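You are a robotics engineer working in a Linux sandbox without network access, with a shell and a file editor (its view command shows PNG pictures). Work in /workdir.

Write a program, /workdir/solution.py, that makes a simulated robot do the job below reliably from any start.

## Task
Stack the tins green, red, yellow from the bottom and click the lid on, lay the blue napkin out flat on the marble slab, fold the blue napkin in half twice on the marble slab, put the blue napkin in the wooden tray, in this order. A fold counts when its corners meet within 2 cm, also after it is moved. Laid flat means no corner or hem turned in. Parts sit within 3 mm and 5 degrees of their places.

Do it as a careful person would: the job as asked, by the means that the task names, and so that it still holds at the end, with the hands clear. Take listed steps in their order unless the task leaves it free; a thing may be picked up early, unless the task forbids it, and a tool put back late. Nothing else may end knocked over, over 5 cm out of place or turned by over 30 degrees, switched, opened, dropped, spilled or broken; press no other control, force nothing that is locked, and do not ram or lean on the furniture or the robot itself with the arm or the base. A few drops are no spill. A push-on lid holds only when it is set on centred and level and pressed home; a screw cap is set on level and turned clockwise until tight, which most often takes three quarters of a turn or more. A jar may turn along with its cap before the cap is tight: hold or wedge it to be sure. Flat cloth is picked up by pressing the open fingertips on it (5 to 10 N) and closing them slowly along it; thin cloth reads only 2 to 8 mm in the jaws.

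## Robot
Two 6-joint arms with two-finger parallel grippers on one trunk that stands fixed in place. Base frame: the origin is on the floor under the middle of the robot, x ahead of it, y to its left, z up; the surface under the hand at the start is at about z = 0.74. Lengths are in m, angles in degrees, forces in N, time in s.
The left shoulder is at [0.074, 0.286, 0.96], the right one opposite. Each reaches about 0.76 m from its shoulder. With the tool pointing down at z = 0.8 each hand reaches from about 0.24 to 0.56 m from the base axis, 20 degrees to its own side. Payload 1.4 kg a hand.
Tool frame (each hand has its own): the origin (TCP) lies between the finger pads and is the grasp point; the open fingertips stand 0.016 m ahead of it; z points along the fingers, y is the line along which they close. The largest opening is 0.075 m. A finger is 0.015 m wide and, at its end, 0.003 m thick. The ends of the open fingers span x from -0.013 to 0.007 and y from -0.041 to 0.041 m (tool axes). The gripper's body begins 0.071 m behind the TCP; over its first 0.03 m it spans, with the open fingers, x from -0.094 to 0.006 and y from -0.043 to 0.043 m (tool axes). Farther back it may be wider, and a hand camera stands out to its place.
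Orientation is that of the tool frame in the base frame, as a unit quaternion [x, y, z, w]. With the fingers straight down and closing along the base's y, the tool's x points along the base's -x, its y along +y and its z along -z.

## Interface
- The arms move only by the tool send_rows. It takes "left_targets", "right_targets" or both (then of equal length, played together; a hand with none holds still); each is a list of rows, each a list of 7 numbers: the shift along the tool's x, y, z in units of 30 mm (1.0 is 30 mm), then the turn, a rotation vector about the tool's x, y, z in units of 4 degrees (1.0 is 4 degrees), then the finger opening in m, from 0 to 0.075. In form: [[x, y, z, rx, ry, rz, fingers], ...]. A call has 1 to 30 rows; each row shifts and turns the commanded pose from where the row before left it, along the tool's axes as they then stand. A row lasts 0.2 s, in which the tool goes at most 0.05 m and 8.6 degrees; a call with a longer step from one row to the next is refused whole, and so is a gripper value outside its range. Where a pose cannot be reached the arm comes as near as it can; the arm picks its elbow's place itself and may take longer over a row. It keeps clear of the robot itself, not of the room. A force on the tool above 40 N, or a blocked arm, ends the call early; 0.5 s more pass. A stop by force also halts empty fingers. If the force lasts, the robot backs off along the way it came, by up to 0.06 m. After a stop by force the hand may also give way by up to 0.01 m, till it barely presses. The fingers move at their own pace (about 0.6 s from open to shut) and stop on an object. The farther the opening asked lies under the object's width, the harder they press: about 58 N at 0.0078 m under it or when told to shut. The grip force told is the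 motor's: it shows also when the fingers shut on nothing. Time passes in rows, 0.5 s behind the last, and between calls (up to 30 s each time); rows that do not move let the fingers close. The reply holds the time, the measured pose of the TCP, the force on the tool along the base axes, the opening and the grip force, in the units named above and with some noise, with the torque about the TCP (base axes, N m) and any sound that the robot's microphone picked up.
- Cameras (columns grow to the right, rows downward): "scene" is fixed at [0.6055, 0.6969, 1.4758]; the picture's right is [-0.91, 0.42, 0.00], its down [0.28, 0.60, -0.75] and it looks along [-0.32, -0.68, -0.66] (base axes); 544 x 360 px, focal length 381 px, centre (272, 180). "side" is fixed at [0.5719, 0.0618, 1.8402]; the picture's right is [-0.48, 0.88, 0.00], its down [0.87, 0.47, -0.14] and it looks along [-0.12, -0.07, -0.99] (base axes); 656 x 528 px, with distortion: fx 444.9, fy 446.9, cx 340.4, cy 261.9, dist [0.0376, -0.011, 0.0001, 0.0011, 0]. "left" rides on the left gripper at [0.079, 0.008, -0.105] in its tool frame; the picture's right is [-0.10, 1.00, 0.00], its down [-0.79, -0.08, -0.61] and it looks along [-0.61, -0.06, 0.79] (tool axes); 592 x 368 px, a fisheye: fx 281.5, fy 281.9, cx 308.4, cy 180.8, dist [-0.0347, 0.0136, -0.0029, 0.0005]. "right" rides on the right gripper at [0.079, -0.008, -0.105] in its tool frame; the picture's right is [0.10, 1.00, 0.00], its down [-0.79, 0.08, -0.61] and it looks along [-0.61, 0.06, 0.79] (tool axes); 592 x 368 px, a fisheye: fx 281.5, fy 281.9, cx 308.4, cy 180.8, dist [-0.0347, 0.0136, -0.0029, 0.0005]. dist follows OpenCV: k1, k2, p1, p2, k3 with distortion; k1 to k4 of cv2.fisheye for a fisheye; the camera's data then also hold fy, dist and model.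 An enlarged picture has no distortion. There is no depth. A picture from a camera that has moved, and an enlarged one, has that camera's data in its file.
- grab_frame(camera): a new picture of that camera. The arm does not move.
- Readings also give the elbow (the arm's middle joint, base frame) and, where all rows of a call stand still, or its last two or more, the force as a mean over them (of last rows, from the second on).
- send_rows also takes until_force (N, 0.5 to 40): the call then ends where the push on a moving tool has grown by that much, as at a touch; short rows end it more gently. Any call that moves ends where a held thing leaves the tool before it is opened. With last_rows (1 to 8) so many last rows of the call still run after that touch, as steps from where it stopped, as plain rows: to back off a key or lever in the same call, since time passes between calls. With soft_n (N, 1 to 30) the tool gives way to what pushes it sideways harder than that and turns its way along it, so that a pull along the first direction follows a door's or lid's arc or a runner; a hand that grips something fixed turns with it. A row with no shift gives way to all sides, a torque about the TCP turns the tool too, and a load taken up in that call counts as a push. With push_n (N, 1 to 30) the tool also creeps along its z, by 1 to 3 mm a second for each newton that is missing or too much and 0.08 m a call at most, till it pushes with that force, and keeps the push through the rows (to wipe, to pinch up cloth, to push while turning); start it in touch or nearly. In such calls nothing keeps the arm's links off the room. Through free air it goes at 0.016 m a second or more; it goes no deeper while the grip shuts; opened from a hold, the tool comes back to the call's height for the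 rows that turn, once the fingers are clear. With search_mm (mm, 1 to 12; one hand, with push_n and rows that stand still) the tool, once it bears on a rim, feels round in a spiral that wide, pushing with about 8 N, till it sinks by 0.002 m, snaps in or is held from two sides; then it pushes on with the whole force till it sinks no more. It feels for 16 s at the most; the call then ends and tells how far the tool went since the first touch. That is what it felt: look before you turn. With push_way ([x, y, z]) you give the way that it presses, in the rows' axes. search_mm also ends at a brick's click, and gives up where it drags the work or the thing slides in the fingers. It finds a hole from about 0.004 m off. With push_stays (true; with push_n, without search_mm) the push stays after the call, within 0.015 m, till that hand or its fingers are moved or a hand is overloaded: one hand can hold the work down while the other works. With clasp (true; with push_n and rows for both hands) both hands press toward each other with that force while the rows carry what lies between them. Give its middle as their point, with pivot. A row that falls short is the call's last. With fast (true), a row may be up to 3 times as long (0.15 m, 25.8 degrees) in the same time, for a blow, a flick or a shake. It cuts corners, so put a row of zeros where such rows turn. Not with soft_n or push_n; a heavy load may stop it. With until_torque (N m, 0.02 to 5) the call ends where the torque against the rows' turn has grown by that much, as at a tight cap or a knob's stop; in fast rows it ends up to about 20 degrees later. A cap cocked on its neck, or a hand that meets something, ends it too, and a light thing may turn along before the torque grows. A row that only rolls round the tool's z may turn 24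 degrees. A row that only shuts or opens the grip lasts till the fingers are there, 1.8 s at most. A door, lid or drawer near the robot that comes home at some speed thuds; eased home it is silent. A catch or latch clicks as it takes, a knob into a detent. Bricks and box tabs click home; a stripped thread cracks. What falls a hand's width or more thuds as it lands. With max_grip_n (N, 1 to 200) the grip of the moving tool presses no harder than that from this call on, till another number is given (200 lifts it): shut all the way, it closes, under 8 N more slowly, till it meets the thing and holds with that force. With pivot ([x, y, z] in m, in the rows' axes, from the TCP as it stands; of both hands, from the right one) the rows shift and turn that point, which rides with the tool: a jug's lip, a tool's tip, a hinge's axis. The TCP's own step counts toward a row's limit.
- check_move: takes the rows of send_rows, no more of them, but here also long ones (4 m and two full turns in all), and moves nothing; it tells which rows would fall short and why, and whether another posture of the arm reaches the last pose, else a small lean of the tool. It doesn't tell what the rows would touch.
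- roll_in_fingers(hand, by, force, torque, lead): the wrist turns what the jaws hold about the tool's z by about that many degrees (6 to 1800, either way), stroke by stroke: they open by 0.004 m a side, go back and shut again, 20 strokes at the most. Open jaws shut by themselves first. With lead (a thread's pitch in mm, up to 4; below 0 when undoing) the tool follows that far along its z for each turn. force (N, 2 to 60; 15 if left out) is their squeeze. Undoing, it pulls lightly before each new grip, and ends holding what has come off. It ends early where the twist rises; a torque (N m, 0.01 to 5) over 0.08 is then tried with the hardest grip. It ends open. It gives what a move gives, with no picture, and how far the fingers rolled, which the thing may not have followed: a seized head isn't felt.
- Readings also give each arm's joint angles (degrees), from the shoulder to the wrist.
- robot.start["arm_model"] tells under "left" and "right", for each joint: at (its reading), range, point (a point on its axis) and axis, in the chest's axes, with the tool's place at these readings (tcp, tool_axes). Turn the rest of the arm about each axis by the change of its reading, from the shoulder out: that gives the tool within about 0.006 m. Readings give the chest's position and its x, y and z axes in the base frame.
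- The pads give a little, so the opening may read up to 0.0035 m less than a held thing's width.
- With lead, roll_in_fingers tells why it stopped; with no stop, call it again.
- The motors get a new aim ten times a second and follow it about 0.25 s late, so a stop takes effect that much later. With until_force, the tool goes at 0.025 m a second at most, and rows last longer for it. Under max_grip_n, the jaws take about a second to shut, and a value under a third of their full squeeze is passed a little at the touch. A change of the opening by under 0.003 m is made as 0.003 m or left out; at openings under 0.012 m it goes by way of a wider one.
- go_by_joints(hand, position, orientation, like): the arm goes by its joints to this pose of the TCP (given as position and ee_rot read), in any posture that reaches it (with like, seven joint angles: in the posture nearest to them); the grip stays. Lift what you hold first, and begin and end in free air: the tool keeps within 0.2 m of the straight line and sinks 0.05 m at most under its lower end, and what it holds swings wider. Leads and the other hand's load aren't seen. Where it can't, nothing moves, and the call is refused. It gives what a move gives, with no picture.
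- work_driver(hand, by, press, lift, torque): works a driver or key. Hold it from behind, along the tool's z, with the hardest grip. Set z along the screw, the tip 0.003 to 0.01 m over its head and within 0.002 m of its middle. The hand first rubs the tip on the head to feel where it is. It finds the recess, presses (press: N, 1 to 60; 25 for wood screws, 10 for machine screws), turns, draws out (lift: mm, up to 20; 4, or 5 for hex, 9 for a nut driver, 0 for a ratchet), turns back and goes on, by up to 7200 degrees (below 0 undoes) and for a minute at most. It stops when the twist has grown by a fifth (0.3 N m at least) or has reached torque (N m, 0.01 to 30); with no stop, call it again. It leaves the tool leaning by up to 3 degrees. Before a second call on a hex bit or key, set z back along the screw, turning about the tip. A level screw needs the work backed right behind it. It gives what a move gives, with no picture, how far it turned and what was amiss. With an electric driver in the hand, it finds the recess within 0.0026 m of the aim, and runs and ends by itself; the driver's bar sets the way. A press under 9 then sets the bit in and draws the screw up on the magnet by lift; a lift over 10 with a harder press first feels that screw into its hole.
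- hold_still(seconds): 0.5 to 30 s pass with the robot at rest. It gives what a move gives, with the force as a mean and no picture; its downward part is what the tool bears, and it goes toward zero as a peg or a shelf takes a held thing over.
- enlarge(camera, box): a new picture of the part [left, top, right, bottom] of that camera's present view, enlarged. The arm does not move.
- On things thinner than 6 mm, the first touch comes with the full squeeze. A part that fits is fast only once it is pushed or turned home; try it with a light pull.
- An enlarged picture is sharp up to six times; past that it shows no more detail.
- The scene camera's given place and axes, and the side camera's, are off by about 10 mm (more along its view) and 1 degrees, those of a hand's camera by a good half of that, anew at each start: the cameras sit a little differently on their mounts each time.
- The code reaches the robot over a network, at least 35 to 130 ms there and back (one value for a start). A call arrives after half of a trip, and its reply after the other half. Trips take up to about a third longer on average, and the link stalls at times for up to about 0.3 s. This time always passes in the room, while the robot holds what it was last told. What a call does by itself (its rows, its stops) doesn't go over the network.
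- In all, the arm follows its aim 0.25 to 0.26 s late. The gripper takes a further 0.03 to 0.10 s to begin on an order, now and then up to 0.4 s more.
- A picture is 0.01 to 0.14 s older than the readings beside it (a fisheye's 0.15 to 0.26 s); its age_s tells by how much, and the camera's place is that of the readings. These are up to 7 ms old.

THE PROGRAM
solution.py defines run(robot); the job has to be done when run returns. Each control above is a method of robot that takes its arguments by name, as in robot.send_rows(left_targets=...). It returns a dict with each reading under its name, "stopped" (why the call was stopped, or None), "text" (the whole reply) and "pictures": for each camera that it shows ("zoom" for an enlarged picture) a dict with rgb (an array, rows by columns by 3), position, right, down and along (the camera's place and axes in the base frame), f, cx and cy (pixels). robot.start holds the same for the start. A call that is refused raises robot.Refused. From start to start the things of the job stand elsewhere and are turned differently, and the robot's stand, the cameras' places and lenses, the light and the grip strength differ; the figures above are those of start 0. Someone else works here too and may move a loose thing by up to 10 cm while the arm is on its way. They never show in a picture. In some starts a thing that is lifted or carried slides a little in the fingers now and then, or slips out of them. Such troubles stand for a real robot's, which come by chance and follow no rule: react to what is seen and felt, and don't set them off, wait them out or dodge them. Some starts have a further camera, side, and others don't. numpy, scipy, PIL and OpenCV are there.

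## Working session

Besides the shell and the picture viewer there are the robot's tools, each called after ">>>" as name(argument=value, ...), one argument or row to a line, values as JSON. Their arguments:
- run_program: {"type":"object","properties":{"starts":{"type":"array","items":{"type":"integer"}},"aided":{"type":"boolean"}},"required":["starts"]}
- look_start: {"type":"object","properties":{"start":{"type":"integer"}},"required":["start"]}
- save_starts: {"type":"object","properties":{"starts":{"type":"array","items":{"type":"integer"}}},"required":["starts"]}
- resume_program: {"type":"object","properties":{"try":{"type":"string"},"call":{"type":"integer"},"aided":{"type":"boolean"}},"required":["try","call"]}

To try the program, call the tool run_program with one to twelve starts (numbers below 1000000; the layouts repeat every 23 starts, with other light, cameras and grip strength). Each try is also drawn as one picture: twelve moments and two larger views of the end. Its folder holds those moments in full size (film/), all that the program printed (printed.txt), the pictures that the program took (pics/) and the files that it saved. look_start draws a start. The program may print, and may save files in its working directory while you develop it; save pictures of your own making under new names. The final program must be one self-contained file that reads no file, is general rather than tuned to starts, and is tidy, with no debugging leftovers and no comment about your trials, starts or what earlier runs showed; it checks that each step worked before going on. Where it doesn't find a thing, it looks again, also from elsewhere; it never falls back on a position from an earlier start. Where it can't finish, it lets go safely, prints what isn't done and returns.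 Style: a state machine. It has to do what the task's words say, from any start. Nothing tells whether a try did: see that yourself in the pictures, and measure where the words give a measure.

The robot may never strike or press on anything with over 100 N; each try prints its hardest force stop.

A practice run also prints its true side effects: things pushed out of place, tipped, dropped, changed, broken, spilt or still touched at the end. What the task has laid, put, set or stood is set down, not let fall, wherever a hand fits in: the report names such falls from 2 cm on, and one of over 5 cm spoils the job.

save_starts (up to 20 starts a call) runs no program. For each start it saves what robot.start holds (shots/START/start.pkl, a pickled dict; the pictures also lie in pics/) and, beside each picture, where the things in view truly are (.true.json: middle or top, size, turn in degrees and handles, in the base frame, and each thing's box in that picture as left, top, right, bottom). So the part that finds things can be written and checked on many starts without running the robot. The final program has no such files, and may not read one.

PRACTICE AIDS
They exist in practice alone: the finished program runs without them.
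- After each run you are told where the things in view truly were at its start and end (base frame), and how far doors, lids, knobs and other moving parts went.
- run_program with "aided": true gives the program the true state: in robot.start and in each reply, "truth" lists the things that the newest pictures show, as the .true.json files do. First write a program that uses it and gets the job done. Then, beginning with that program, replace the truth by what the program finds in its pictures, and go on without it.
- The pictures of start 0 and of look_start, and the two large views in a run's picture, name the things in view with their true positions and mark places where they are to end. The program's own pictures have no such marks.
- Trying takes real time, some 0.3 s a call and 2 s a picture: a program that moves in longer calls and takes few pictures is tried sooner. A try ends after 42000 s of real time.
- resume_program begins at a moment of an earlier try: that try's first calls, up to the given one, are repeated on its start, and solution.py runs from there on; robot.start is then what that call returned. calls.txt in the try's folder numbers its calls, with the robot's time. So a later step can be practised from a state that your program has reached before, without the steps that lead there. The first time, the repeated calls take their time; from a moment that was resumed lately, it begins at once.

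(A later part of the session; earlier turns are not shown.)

View /workdir/view/v.png

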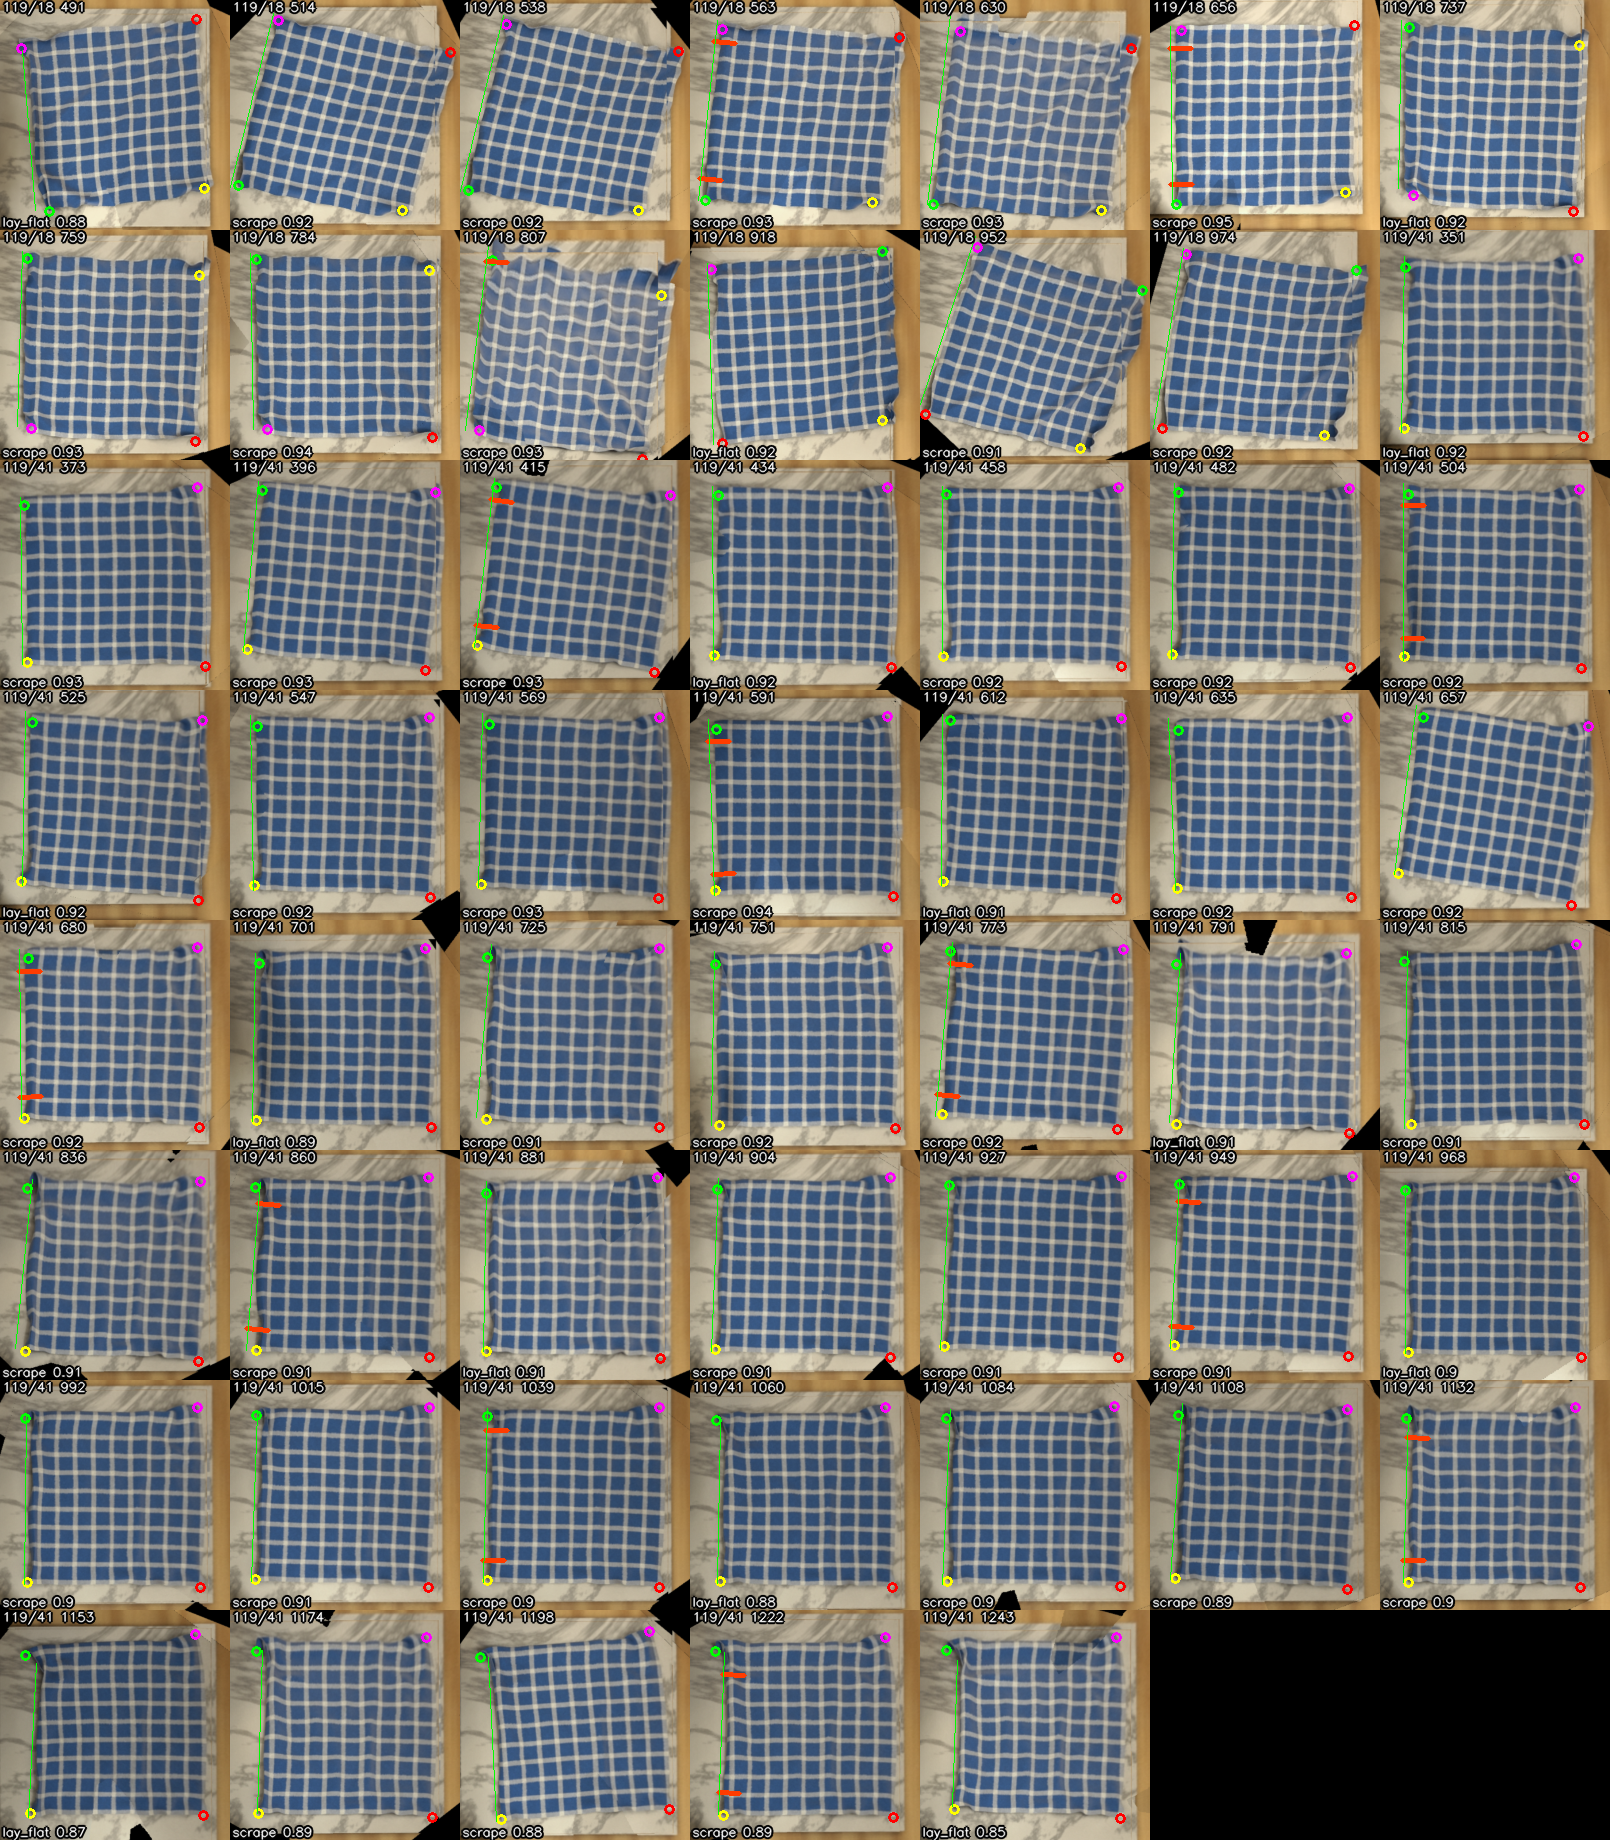

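```bash
cd /workdir && grep -h "REL\|SPREAD" runs/131_start15/log.txt runs/133_start15/log.txt runs/134_start15/log.txt | cut -c1-200; sed -n 50,200p runs/139_start2/log.txt | cut -c1-150
```

```text
[336 470s 52r] SPREAD released [16, 10, 7, 15, 15, 7] [[444, 144, 7], [452, 131, 13], [452, 141, 2], [445, 139, 2]] top 17
[339 474s 55r] REL folded [[-8, 3, 7], [0, -10, 13], [0, 0, 2], [-7, -2, 2]] max3 16 max2 15 ref [453, 143] top 17
[335 466s 0r] REL flat [[-310, 8, 1], [-307, 9, 1], [0, 0, 4], [1, -7, 2]] max3 311 max2 311 ref [560, 285] top 9
[345 489s 44r] REL pinched [[-243, 5, 1], [-241, 6, 1], [0, 0, 4], [9, -12, 3]] max3 253 max2 253 ref [525, 291] top 30
[349 494s 74r] SPREAD hang [6, 31, 20, 28, 20, 21] [[544, 276, 14], [543, 277, 20], [565, 286, 34], [562, 270, 21]] top 174
[352 499s 101r] SPREAD laid [8, 17, 4, 13, 12, 21] [[432, 284, 3], [424, 285, 2], [422, 298, 5], [435, 281, 4]] top 43
[359 511s 118r] REL folded [[9, -14, 3], [1, -13, 2], [0, 0, 4], [12, -17, 4]] max3 21 max2 21 ref [424, 300] top 32
[335 466s 0r] REL flat [[-310, 8, 1], [-307, 9, 1], [0, 0, 4], [1, -7, 2]] max3 311 max2 311 ref [560, 285] top 9
[345 488s 40r] REL pinched [[-277, 4, 1], [-274, 5, 1], [0, 0, 5], [3, -8, 2]] max3 280 max2 280 ref [543, 290] top 18
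[349 493s 65r] SPREAD hang [58, 101, 53, 47, 28, 54] [[480, 229, 1], [517, 273, 4], [558, 290, 19], [530, 248, 1]] top 163
[352 498s 89r] SPREAD laid [41, 48, 24, 9, 61, 66] [[448, 246, 1], [433, 284, 1], [436, 292, 3], [470, 236, 3]] top 39
[359 510s 111r] REL folded [[12, -47, 1], [-3, -9, 1], [0, 0, 3], [35, -57, 3]] max3 67 max2 67 ref [436, 295] top 29
[403 436s 285r]   aimed (array([ 2.,  1., 60.]), 2) [ 0.8  0.1 62.5]
[407 439s 290r]   grip yellow [ -4.7  41.1 -16.2] tilt [0.1 0.2] open 0.0034
[417 447s 306r]   REPLY send_rows stopped in row 1 (left hand): the force on the tool passed its limit at 40 N (the readings are from after the stop);
[417 447s 306r] SETBACK move_part Setback('the arm was stopped: stopped in row 1 (left hand): the force on the tool passed its limit at 40 N (the read
[417 447s 306r] STATE -> find_parts
[424 462s 321r] STATE -> move_part
[425 466s 325r] PLAN yellow left [0.2621 0.2289 0.8639]
[429 470s 330r]   refind yellow [0.2605 0.227  0.8683] [-3.3 -4.4]
[432 472s 332r]   refind yellow [0.2617 0.228  0.8674] [-3.3 -4.9]
[439 479s 341r]   grip yellow [ -6.3  40.9 -18.1] tilt [-1.1 -6.7] open 0.0036
[442 486s 350r]   grip yellow [ -6.5  40.7 -18.1] tilt [ 0.4 -0. ] open 0.0036
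[445 488s 353r]   grip yellow [ -6.6  40.8 -18. ] tilt [-0.   0.2] open 0.0036
[445 488s 353r]   aimed (array([ 1.,  2., 60.]), 1) [-0.2  0.2 62.7]
[449 490s 358r]   grip yellow [ -6.6  40.9 -18. ] tilt [ 0.4 -0.3] open 0.0036
[464 503s 383r]   refind yellow [0.2638 0.2289 0.8643] [ 0.2 -0.6]
[464 503s 383r] STATE -> move_part
[465 506s 385r] PLAN lid right [0.29   0.     0.7561]
[469 510s 389r]   refind lid [ 0.3749 -0.3881  0.7478] [-0.2  0.3]
[472 511s 392r]   refind lid [ 0.3747 -0.3881  0.7479] [-0.1  0.3]
[482 520s 401r]   grip lid [-2.6  0.2  8.7] tilt [0.2 0.5] open 0.0226
[486 528s 415r]   grip lid [-2.3 -0.   8.7] tilt [ 0.1 -0.7] open 0.0226
[497 537s 429r]   refind lid [ 0.2881 -0.0004  0.7579] [ 0.1 -0.8]
[497 537s 429r] STATE -> move_part
[498 541s 432r] PLAN lid left [0.2638 0.2289 0.8663]
[501 545s 436r]   refind yellow [0.2631 0.2271 0.8646] [-0.2 -0.3]
[505 549s 441r]   refind lid [ 0.2876 -0.0006  0.7563] [ 0.2 -0.1]
[508 551s 443r]   refind lid [ 0.2878 -0.0001  0.7563] [ 0.2 -0.2]
[514 556s 449r]   grip lid [-4.   0.   8.7] tilt [ 0.2 -0.1] open 0.0226
[518 564s 461r]   grip lid [-3.9  0.3  8.6] tilt [0.5 0.1] open 0.0226
[520 565s 463r]   grip lid [-3.9  0.2  8.4] tilt [ 0.7 -0. ] open 0.0226
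[520 565s 463r]   aimed (array([-1.,  0., 53.]), 0) [-1.1 -0.6 24.7]
[524 568s 468r]   grip lid [-4.   0.2  8.3] tilt [-0.1 -0.4] open 0.0226
[536 579s 488r]   REPLY send_rows None ['heard: snap'] [24.7, 1.5, 0.0, 124.5, 56.9, 89.6, -25.2] [-40.9, -10.2, 0.0, 99.8, 66.4, 88.4, -1.2]
[541 583s 493r]   refind lid [0.2622 0.226  0.8675] [-0.  -0.2]
[541 583s 493r] STATE -> find_napkin
[541 583s 493r] END
```

```bash
cd /workdir && cat src/d_tiffin.py src/b2_tiffin.py
```

```text
# ---------------------------------------------------------------- handling the tiffin

PARTS = ("green", "red", "yellow", "lid")


class Tiffin:
    """The tins and the lid: where they are, how far the stack has got, and how they are moved."""

    def __init__(self, rig):
        self.rig = rig
        self.places = {}
        self.stack = [PARTS[0]]
        self.carrier, self.load, self.grip, self.origin = None, None, None, None

    @property
    def next(self):
        return (*PARTS, None)[len(self.stack)]

    @staticmethod
    def own_height(name):
        return LID_HEIGHT if name == "lid" else RIM_HEIGHT

    def resting(self, name, spot):
        """Where a part's rim is if the part, or the stack that it tops, stands at a spot."""
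        tiers = self.stack.index(name) if name in self.stack else 0
        return self.rig.on_surface(spot) + (self.own_height(name) + tiers * TIN_PITCH) * UP

    def seat(self, name):
        """Where the rim of the next part belongs."""
        return self.places[self.stack[-1]] + (LID_PITCH if name == "lid" else TIN_PITCH) * UP

    def record(self, name, place):
        self.places[name] = place
        self.rig.posts[name] = (place + 0.004 * UP, LID_RADIUS)
        if name == "lid":
            self.rig.posts["knob"] = (place + KNOB_HEIGHT * UP, 0.013)

    def forget(self, name):
        self.places.pop(name, None)
        for post in (name, "knob") if name == "lid" else (name,):
            self.rig.posts.pop(post, None)

    # ------------------------------------------------------------ finding

    def spot(self, view, name, around):
        """Looks for a part in a view and records where it is."""
        guesses = [self.resting(name, place) for place in part_candidates(view, name, self.resting(name, around))]
        fits = [fit_part(view, name, pose(np.eye(3), guess), 0.016, (0.002, 0.02)) for guess in guesses]
        if name == self.next and self.stack[-1] in self.places:
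            fits.append(fit_tilted(view, name, pose(np.eye(3), self.seat(name)), 0.016, (0.002, 0.02)))
        fits = [(rim, found) for rim, found in fits if found > 0.4 and is_part(view, name, rim)]
        if fits:
            self.record(name, max(fits, key=lambda fit: fit[1])[0][:3, 3])
        return bool(fits)

    def survey(self):
        """Finds the top of the stack and the loose parts: where they were last seen, then all round the slab."""
        rig, missing = self.rig, list(PARTS[len(self.stack) - 1:])
        zones = [(name, self.places[name]) for name in missing if name in self.places]
        zones += [(None, rig.slab.centre + [x, y, 0]) for x, far in ((-0.1, 0.3), (-0.05, 0.15), (-0.1, 0.42), (0.03, 0.33))
                  for y in (far, -far)]
        for sought, zone in zones:
            if missing and sought in missing + [None]:
                arm = rig.nearer(zone)
                rig.rest(rig.other(arm))
                view = rig.go_look(arm, disc(zone, 0.19), steepness=0.8)
                missing = [name for name in missing if not self.spot(view, name, zone)]
                if self.next not in missing and self.stack[-1] in missing and self.is_on_stack(self.next):
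                    missing.remove(self.stack[-1])
        if missing:
            raise Setback("not in sight: " + ", ".join(missing))

    def is_on_stack(self, name):
        return self.stack[-1] in self.places and norm(self.places[name] - self.seat(name)) < 0.025

    def refind(self, arm, name):
        """Measures a part from close by, where it is expected; returns the frame of its rim."""
        view = self.rig.look(arm, ring(self.places[name], 0.075))
        rim, found = fit_tilted(view, name, pose(np.eye(3), self.places[name]), 0.02, (0.004, 0.06))
        if found < 0.35 or not is_part(view, name, rim):
            raise Setback(f"the {name} part is not where it was")
        self.record(name, rim[:3, 3])
        return rim

    # ------------------------------------------------------------ planning

    def holds(self, arm, name, grip, place, opening=0.04):
        """Hand poses all round a part's axis that hold it at a place, and their costs."""
        yaws = np.radians(np.arange(-100, 101, 10))
        poses = pose(yawed(arm.outward(place) + yaws), place) @ inverse(grip)
        own = [post for post, (top, _) in self.rig.posts.items() if post == name or norm(level(top - place)) < 0.03]
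        costs = sum(self.rig.strain(arm, shifted(poses, lift * UP), opening, own) for lift in (0, 0.045))
        return poses, costs + 0.3 * yaws ** 2

    def best_hold(self, arm, name, grip, place):
        poses, costs = self.holds(arm, name, grip, place)
        return poses[costs.argmin()], costs.min()

    def best_grip(self, arm, name, start, goal):
        """The part's pose in the hand that suits both ends of a way best, and its cost."""
        bites = [[0, 0, KNOB_HEIGHT - 0.012]] if name == "lid" else [[0, side * RIM_RADIUS, -0.014] for side in (-1, 1)]
        options = []
        for bite, tilt in itertools.product(bites, np.radians([-20, -10, 0, 10, 20, 30])):
            grip = shifted(inverse(hand_pose(bite, 0.0, tilt)), [-0.003, 0, 0])
            cost = sum(self.best_hold(arm, name, grip, place)[1] for place in (start, goal))
            options.append((grip, cost + 2 * (tilt - 0.17) ** 2))
        return min(options, key=lambda option: option[1])

    def plan(self, name):
        """The arm, grip and goal for a part's next trip: onto the stack, or to where the other arm can take over."""
        rig, start, seat = self.rig, self.places[name], self.seat(name)
        builder = rig.nearer(seat)
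        for arm in rig.arms:
            rig.rest(arm)
        grip, cost = self.best_grip(builder, name, start, seat)
        trips = [(cost - 1.5, builder, grip, seat)]
        if cost > 1.5:
            helper = rig.other(builder)
            spots = [self.resting(name, spot) for spot in Plan([0.35, 0, 0], 0.12, 0.02).points.reshape(-1, 3)]
            spots += list(Plan(self.resting(name, rig.slab.centre), 0.12, 0.04).points.reshape(-1, 3))
            spots = [spot for spot in spots if rig.slab.beyond(spot) < -0.06 and self.is_free(name, spot, 0.12)]
            for spot in sorted(spots, key=lambda spot: max(arm.distance(spot) for arm in rig.arms))[:12:4]:
                grip, cost = self.best_grip(helper, name, start, spot)
                trips.append((cost + self.best_grip(builder, name, spot, seat)[1], helper, grip, spot))
        cost, *trip = min(trips, key=lambda trip: trip[0])
        if np.isinf(cost):
            raise Setback(f"the {name} part is out of reach")
        return trip

    def is_free(self, name, spot, room):
        return all(norm(level(spot - place)) > room for other, place in self.places.items() if other != name)

    # ------------------------------------------------------------ moving a part

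    def pick_up(self, arm, name, grip):
        rig = self.rig
        hold = self.best_hold(arm, name, grip, self.places[name])[0]
        rig.travel(arm, shifted(hold, 0.06 * UP), 0.046 if name == "lid" else 0.03)
        upright = (hold @ grip)[:3, :3]
        for lift in (0.04, 0.025):
            rig.go(arm, shifted(hold, lift * (hold @ grip)[:3, 2]))
            rim = self.refind(arm, name)
            tilt = norm(rim[:2, 2])
            hold = pose(turn_onto(UP, rim[:3, 2]) @ upright if tilt > 0.07 else upright, rim[:3, 3]) @ inverse(grip)
        rig.go(arm, hold, 0.012)
        rig.settle({arm: hold}, 0.0012)
        rig.set_jaws({arm: 0.0})
        self.carrier, self.load, self.grip, self.origin = arm, name, grip, self.places[name]
        self.forget(name)
        rig.go(arm, shifted(hold, (0.018 + 0.07 * tilt) * UP), 0.008)
        self.check_grip()

    def check_grip(self):
        """Measures how the carried part sits in the hand; returns the view."""
        arm, name = self.carrier, self.load
        view = self.rig.look(arm, ring(self.held[:3, 3], 0.07))
        rim, found = fit_tilted(view, name, self.held, 0.012, (0.004, 0.12))
        if found < 0.35 or gap(rim, self.held)[0] > 0.015:
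            raise Setback(f"the {name} part does not sit in the hand")
        self.grip = inverse(arm.pose) @ rim
        return view

    @property
    def held(self):
        return self.carrier.pose @ self.grip

    def hand_for(self, place, yaw=None):
        """The hand pose that holds the carried part level at a place."""
        return pose(yawed(bearing(self.held[:3, 0]) if yaw is None else yaw), place) @ inverse(self.grip)

    def carry(self, goal):
        """Takes the part to just over a goal, low above whatever it passes."""
        rig, arm, name = self.rig, self.carrier, self.load
        ends = np.array([self.held[:3, 3], goal])
        way = arm.chain.foot + np.linspace(*arm.distance(ends), 25)[:, None] * heading(np.linspace(*arm.outward(ends), 25))
        floor = np.where(rig.slab.beyond(way) < 0.06, rig.slab.centre[2], rig.table)
        for top, radius in (post for other, post in rig.posts.items() if other != "mast"):
            floor = np.where(norm(level(way - top)) < radius + 0.06, np.maximum(floor, top[2]), floor)
        way[:, 2] = (floor - 1.5 * norm(level(way[:, None] - way))).max(1) + self.own_height(name) + 0.016
        options = self.hand_for(way[:, None], bearing(self.held[:3, 0]) + np.radians(np.arange(-180, 180, 3)))
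        route, cost = rig.cheapest_route(arm, options, 0.1 * rig.strain(arm, options, arm.opening), arm.pose)
        if np.isinf(cost):
            raise Setback(f"no free way for the {name} part")
        rig.follow({arm: route}, 0.025)

    def aim_at_stack(self):
        """Brings the carried part over the stack's top, both seen in the same pictures."""
        rig, arm, base = self.rig, self.carrier, self.stack[-1]
        for doubt in (0.015, 0.005):
            rig.settle({arm: self.hand_for(self.seat(self.load) + 0.022 * UP)}, 0.0015)
            rim, found = fit_part(self.check_grip(), base, pose(np.eye(3), self.places[base]), doubt, (0.001, 0.003))
            if found < 0.16:
                raise Setback("the stack is not where it was")
            self.record(base, rim[:3, 3])

    def lower(self, goal):
        """Lowers the carried part, level and in small checked steps, till it rests at the goal."""
        rig, arm, yaw = self.rig, self.carrier, bearing(self.held[:3, 0])
        rig.settle({arm: self.hand_for(goal + 0.011 * UP, yaw)}, 0.001, 3)
        self.check_grip()
        for lift, tries in ((0.009, 5), (0.006, 3), (0.003, 2), (-0.002, 1)):
            rig.settle({arm: self.hand_for(goal + lift * UP, yaw)}, 0.0008, tries)

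    def press_home(self):
        """Presses the part onto the stack: a tin lightly, the lid till it snaps in."""
        rig, arm = self.rig, self.carrier
        relaxed = arm.aim
        rig.press({arm: -4 * UP})
        for _ in range(10):
            if self.load == "lid" and not self.has_snapped() and norm(arm.force) < 33:
                rig.press({arm: -4 * UP})
        rig.swing({arm: relaxed}, 0.015)

    def has_snapped(self):
        return "snap" in self.rig.sounds or "click" in self.rig.sounds

    def let_go(self):
        rig, arm = self.rig, self.carrier
        self.carrier = None
        rig.set_jaws({arm: arm.opening + 0.024})
        rig.go(arm, shifted(arm.pose, 0.04 * UP), 0.012)

    def put_back(self):
        """Sets a part that is still in the hand down where it came from, or else where it is."""
        if self.carrier is None:
            return
        try:
            if self.carrier.opening > 0.0015:
                try:
                    if norm(level(self.held[:3, 3] - self.origin)) > 0.02:
                        self.carry(self.origin)
                except Setback:
                    self.origin = self.resting(self.load, self.held[:3, 3])
                self.rig.go(self.carrier, self.hand_for(self.origin), 0.008)
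        finally:
            self.record(self.load, self.held[:3, 3])
            self.let_go()

    def move_next(self):
        """Takes the next part one trip further, and counts it to the stack if it is then seated there."""
        name = self.next
        arm, grip, goal = self.plan(name)
        onto_stack = np.allclose(goal, self.seat(name))
        if onto_stack and not self.is_on_stack(name):
            self.check_stack(arm)
        self.pick_up(arm, name, grip)
        self.carry(self.seat(name) if onto_stack else goal)
        if onto_stack:
            self.aim_at_stack()
            goal, self.rig.sounds = self.seat(name), ""
        self.lower(goal)
        if onto_stack:
            self.press_home()
        self.record(name, goal)
        if name == "lid" and onto_stack and self.has_snapped():
            self.stack.append(name)
        self.let_go()
        rim = self.refind(arm, name)
        if name != "lid" and onto_stack and norm(rim[:2, 2]) < 0.04 and rim[2, 3] < goal[2] + 0.004:
            self.stack.append(name)

    def check_stack(self, arm):
        """Measures the stack's top from close by."""
        base = self.stack[-1]
        grip = inverse(hand_pose(0.04 * UP, 0.0, 0.2))
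        self.rig.travel(arm, self.best_hold(arm, base, grip, self.places[base])[0])
        self.refind(arm, base)


# ---------------------------------------------------------------- seeing the tiffin

def wall_colours(rgb):
    """Which pixels have the colour of each tin's wall."""
    red, green, blue = np.moveaxis(rgb + 1, -1, 0)
    return {"green": (green > 1.02 * red) & (green > 1.15 * blue),
            "red": (green < 0.42 * red) & (red > 50),
            "yellow": (blue < 0.29 * red) & (green > 0.56 * red) & (green < 0.95 * red) & (red > 70)}


def edge_strength(rgb):
    """How sharply the colour changes along scans; changes of hue count more than those of light."""
    logs = np.log(rgb + 12)
    return 5 * norm(ndimage.gaussian_filter1d(logs - 0.6 * logs.mean(-1, keepdims=True), 1.5, axis=1, order=1))


def greyness(rgb):
    return np.clip(2.5 - np.ptp(np.log(rgb + 12), axis=-1) / 0.35, 0, 1) * ~wall_colours(rgb)["green"]


def steel_edge_response(rgb):
    """How well each place on outward scans fits the outer edge of something grey."""
    return edge_strength(rgb) * np.roll(greyness(rgb), 4, 1)


def bead_response(rgb):
    """How well each place on outward scans fits the middle of a tin's steel bead, whose inner side mirrors the wall."""
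    half = round(BEAD_RADIUS / SCAN_STEP)
    return np.roll(steel_edge_response(rgb), -half, 1) * np.roll(0.6 + 0.4 * np.tanh(2 * edge_strength(rgb)), half, 1)


def consensus(effects, wanted, weights, spread, tolerance):
    """The values, within about spread, with which effects @ values meets the weightiest set of wanted numbers."""
    scaled = effects * spread
    products = (scaled[:, :, None] * scaled[:, None]).reshape(len(wanted), len(spread) ** 2)
    trust = np.random.default_rng(0).random((400, len(wanted))) * weights.sum() < 6 * weights
    for width in tolerance * np.array([3, 2, 1, 1]):
        normal = (trust @ products).reshape(-1, len(spread), len(spread)) + 2 * tolerance ** 2 * np.eye(len(spread))
        trials = np.linalg.solve(normal, ((trust * wanted) @ scaled)[..., None])[..., 0]
        trust = weights * np.exp(-0.5 * ((trials @ scaled.T - wanted) / width) ** 2)
    return spread * trials[np.argmax(trust.sum(1) - norm(trials) ** 2)]


def fit_circle(view, guess, radius, response, doubt, loose):
    """Fits a circle that lies within doubt of the origin of a frame; returns its frame and the share of it found.

    loose gives how far the circle may be off in height (m) and in tilt (radians).
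    """
    spokes = ring(0, 1.0, 120)
    offsets = np.arange(-doubt - 0.008, doubt + 0.008, SCAN_STEP)

    def scan(frame):
        across = unit(np.cross(np.cross(UP, spokes), apply(inverse(frame), view.eye) - radius * spokes))
        points = apply(frame, radius * spokes[:, None] + offsets[:, None] * across[:, None])
        shown = ndimage.minimum_filter1d(view.shows(points), 17, axis=1)
        return across, np.sqrt(np.tanh(response(view.sample(points))) * shown)

    across, scores = scan(guess)
    shifts = Plan(np.zeros(3), doubt, 0.0007).points.reshape(-1, 3)
    shifts = shifts[norm(shifts) <= doubt]
    along = shifts @ spokes.T
    crossings = (along + np.sqrt(radius ** 2 - norm(shifts)[:, None] ** 2 + along ** 2) - radius) * np.sum(across * spokes, 1)
    votes = ndimage.gaussian_filter1d(scores, 2 + 500 * loose[0], axis=1)
    values = np.r_[shifts[votes[np.arange(len(spokes)), np.searchsorted(offsets, crossings)].sum(1).argmax()], 0, 0]
    for window in (0.003 + 0.06 * loose[1], 0.003):
        across, scores = scan(guess @ small_pose(np.r_[values, 0]))
        peaks = (scores == ndimage.maximum_filter1d(scores, 13, axis=1)) & (scores > 0.26) & (np.abs(offsets) < window)
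        rows, columns = np.nonzero(peaks)
        effects = np.c_[across, np.cross(radius * spokes, across)[:, :2]][rows]
        wanted = offsets[columns] + effects @ values
        values = consensus(effects, wanted, scores[peaks], np.array([0.03, 0.03, loose[0], loose[1], loose[1]]), 0.0004)
    return guess @ small_pose(np.r_[values, 0]), np.sum(np.abs(effects @ values - wanted) < 0.0005) / len(spokes)


def fit_part(view, name, guess, doubt=0.012, loose=(0.001, 0.005)):
    """Fits a tin's rim or the lid's edge."""
    if name == "lid":
        return fit_circle(view, guess, LID_RADIUS, steel_edge_response, doubt, loose)
    return fit_circle(view, guess, RIM_RADIUS, bead_response, doubt, loose)


def fit_tilted(view, name, guess, doubt, loose):
    """Fits a part that is most likely as level as guessed, but may be far from it."""
    rim, found = fit_part(view, name, guess, doubt, loose)
    if found > 0.45:
        return rim, found
    fits = [fit_part(view, name, fit_part(view, name, start, 0.02, (0.008, 0.25))[0], 0.005, (0.004, 0.12)) for start in (rim, guess)]
    best = max(fits, key=lambda fit: fit[1])
    return best if best[1] > found + 0.1 or found < 0.35 else (rim, found)


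def ring_mean(image, plan, inner, outer):
    distance = norm(Plan(np.zeros(3), np.ceil(outer / plan.cell) * plan.cell, plan.cell).points)
    kernel = (distance >= inner) & (distance <= outer)
    return cv2.filter2D(image.astype(np.float32), -1, kernel / kernel.sum())


def part_candidates(view, name, around):
    """Up to three places on the level of around where a part's rim may have its middle, the likeliest first."""
    plan = Plan(around + (KNOB_HEIGHT - 0.005 if name == "lid" else -0.01) * UP, 0.4, 0.002)
    rgb, shown = view.sample(plan.points), view.shows(plan.points)
    if name == "lid":
        grey = shown & (rgb.min(-1) > 0.55 * rgb.max(-1))
        light = np.log(rgb.mean(-1) + 12)
        knob = ring_mean(light, plan, 0.018, 0.04) - ring_mean(light, plan, 0, 0.01)
        score = (np.clip(knob / 0.6, 0, 1) * ring_mean(grey, plan, 0, 0.04) * ring_mean(shown, plan, 0, 0.016) ** 4
                 * ring_mean(rgb.max(-1) > 70, plan, 0.05, 0.06) * ring_mean(rgb.max(-1) < 110, plan, 0, 0.01))
    else:
        score = 3 * ring_mean(wall_colours(rgb)[name] & shown, plan, RIM_RADIUS - 0.005, RIM_RADIUS + 0.002)
    for _ in range(3):
        if score.max() < 0.2:
            break
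        place = plan.best(score)
        score[norm(plan.points - place) < 0.03] = 0
        yield at_height(place, around[2])


def is_part(view, name, rim):
    """Whether a circle with this frame has the part's dark knob or coloured wall."""
    if name == "lid":
        knob, dome = (view.sample(apply(rim, ring(z * UP, radius, 30))) for z, radius in ((0.013, 0.009), (0, 0.036)))
        return np.percentile(knob, 40) < 0.7 * np.median(dome) and np.median(dome[:, 2] - dome[:, 0]) < 12
    points = apply(rim, ring(-0.008 * UP, RIM_RADIUS, 90))
    votes = {colour: np.mean(match & view.shows(points)) for colour, match in wall_colours(view.sample(points)).items()}
    return votes[name] == max(votes.values()) > 0.1
```

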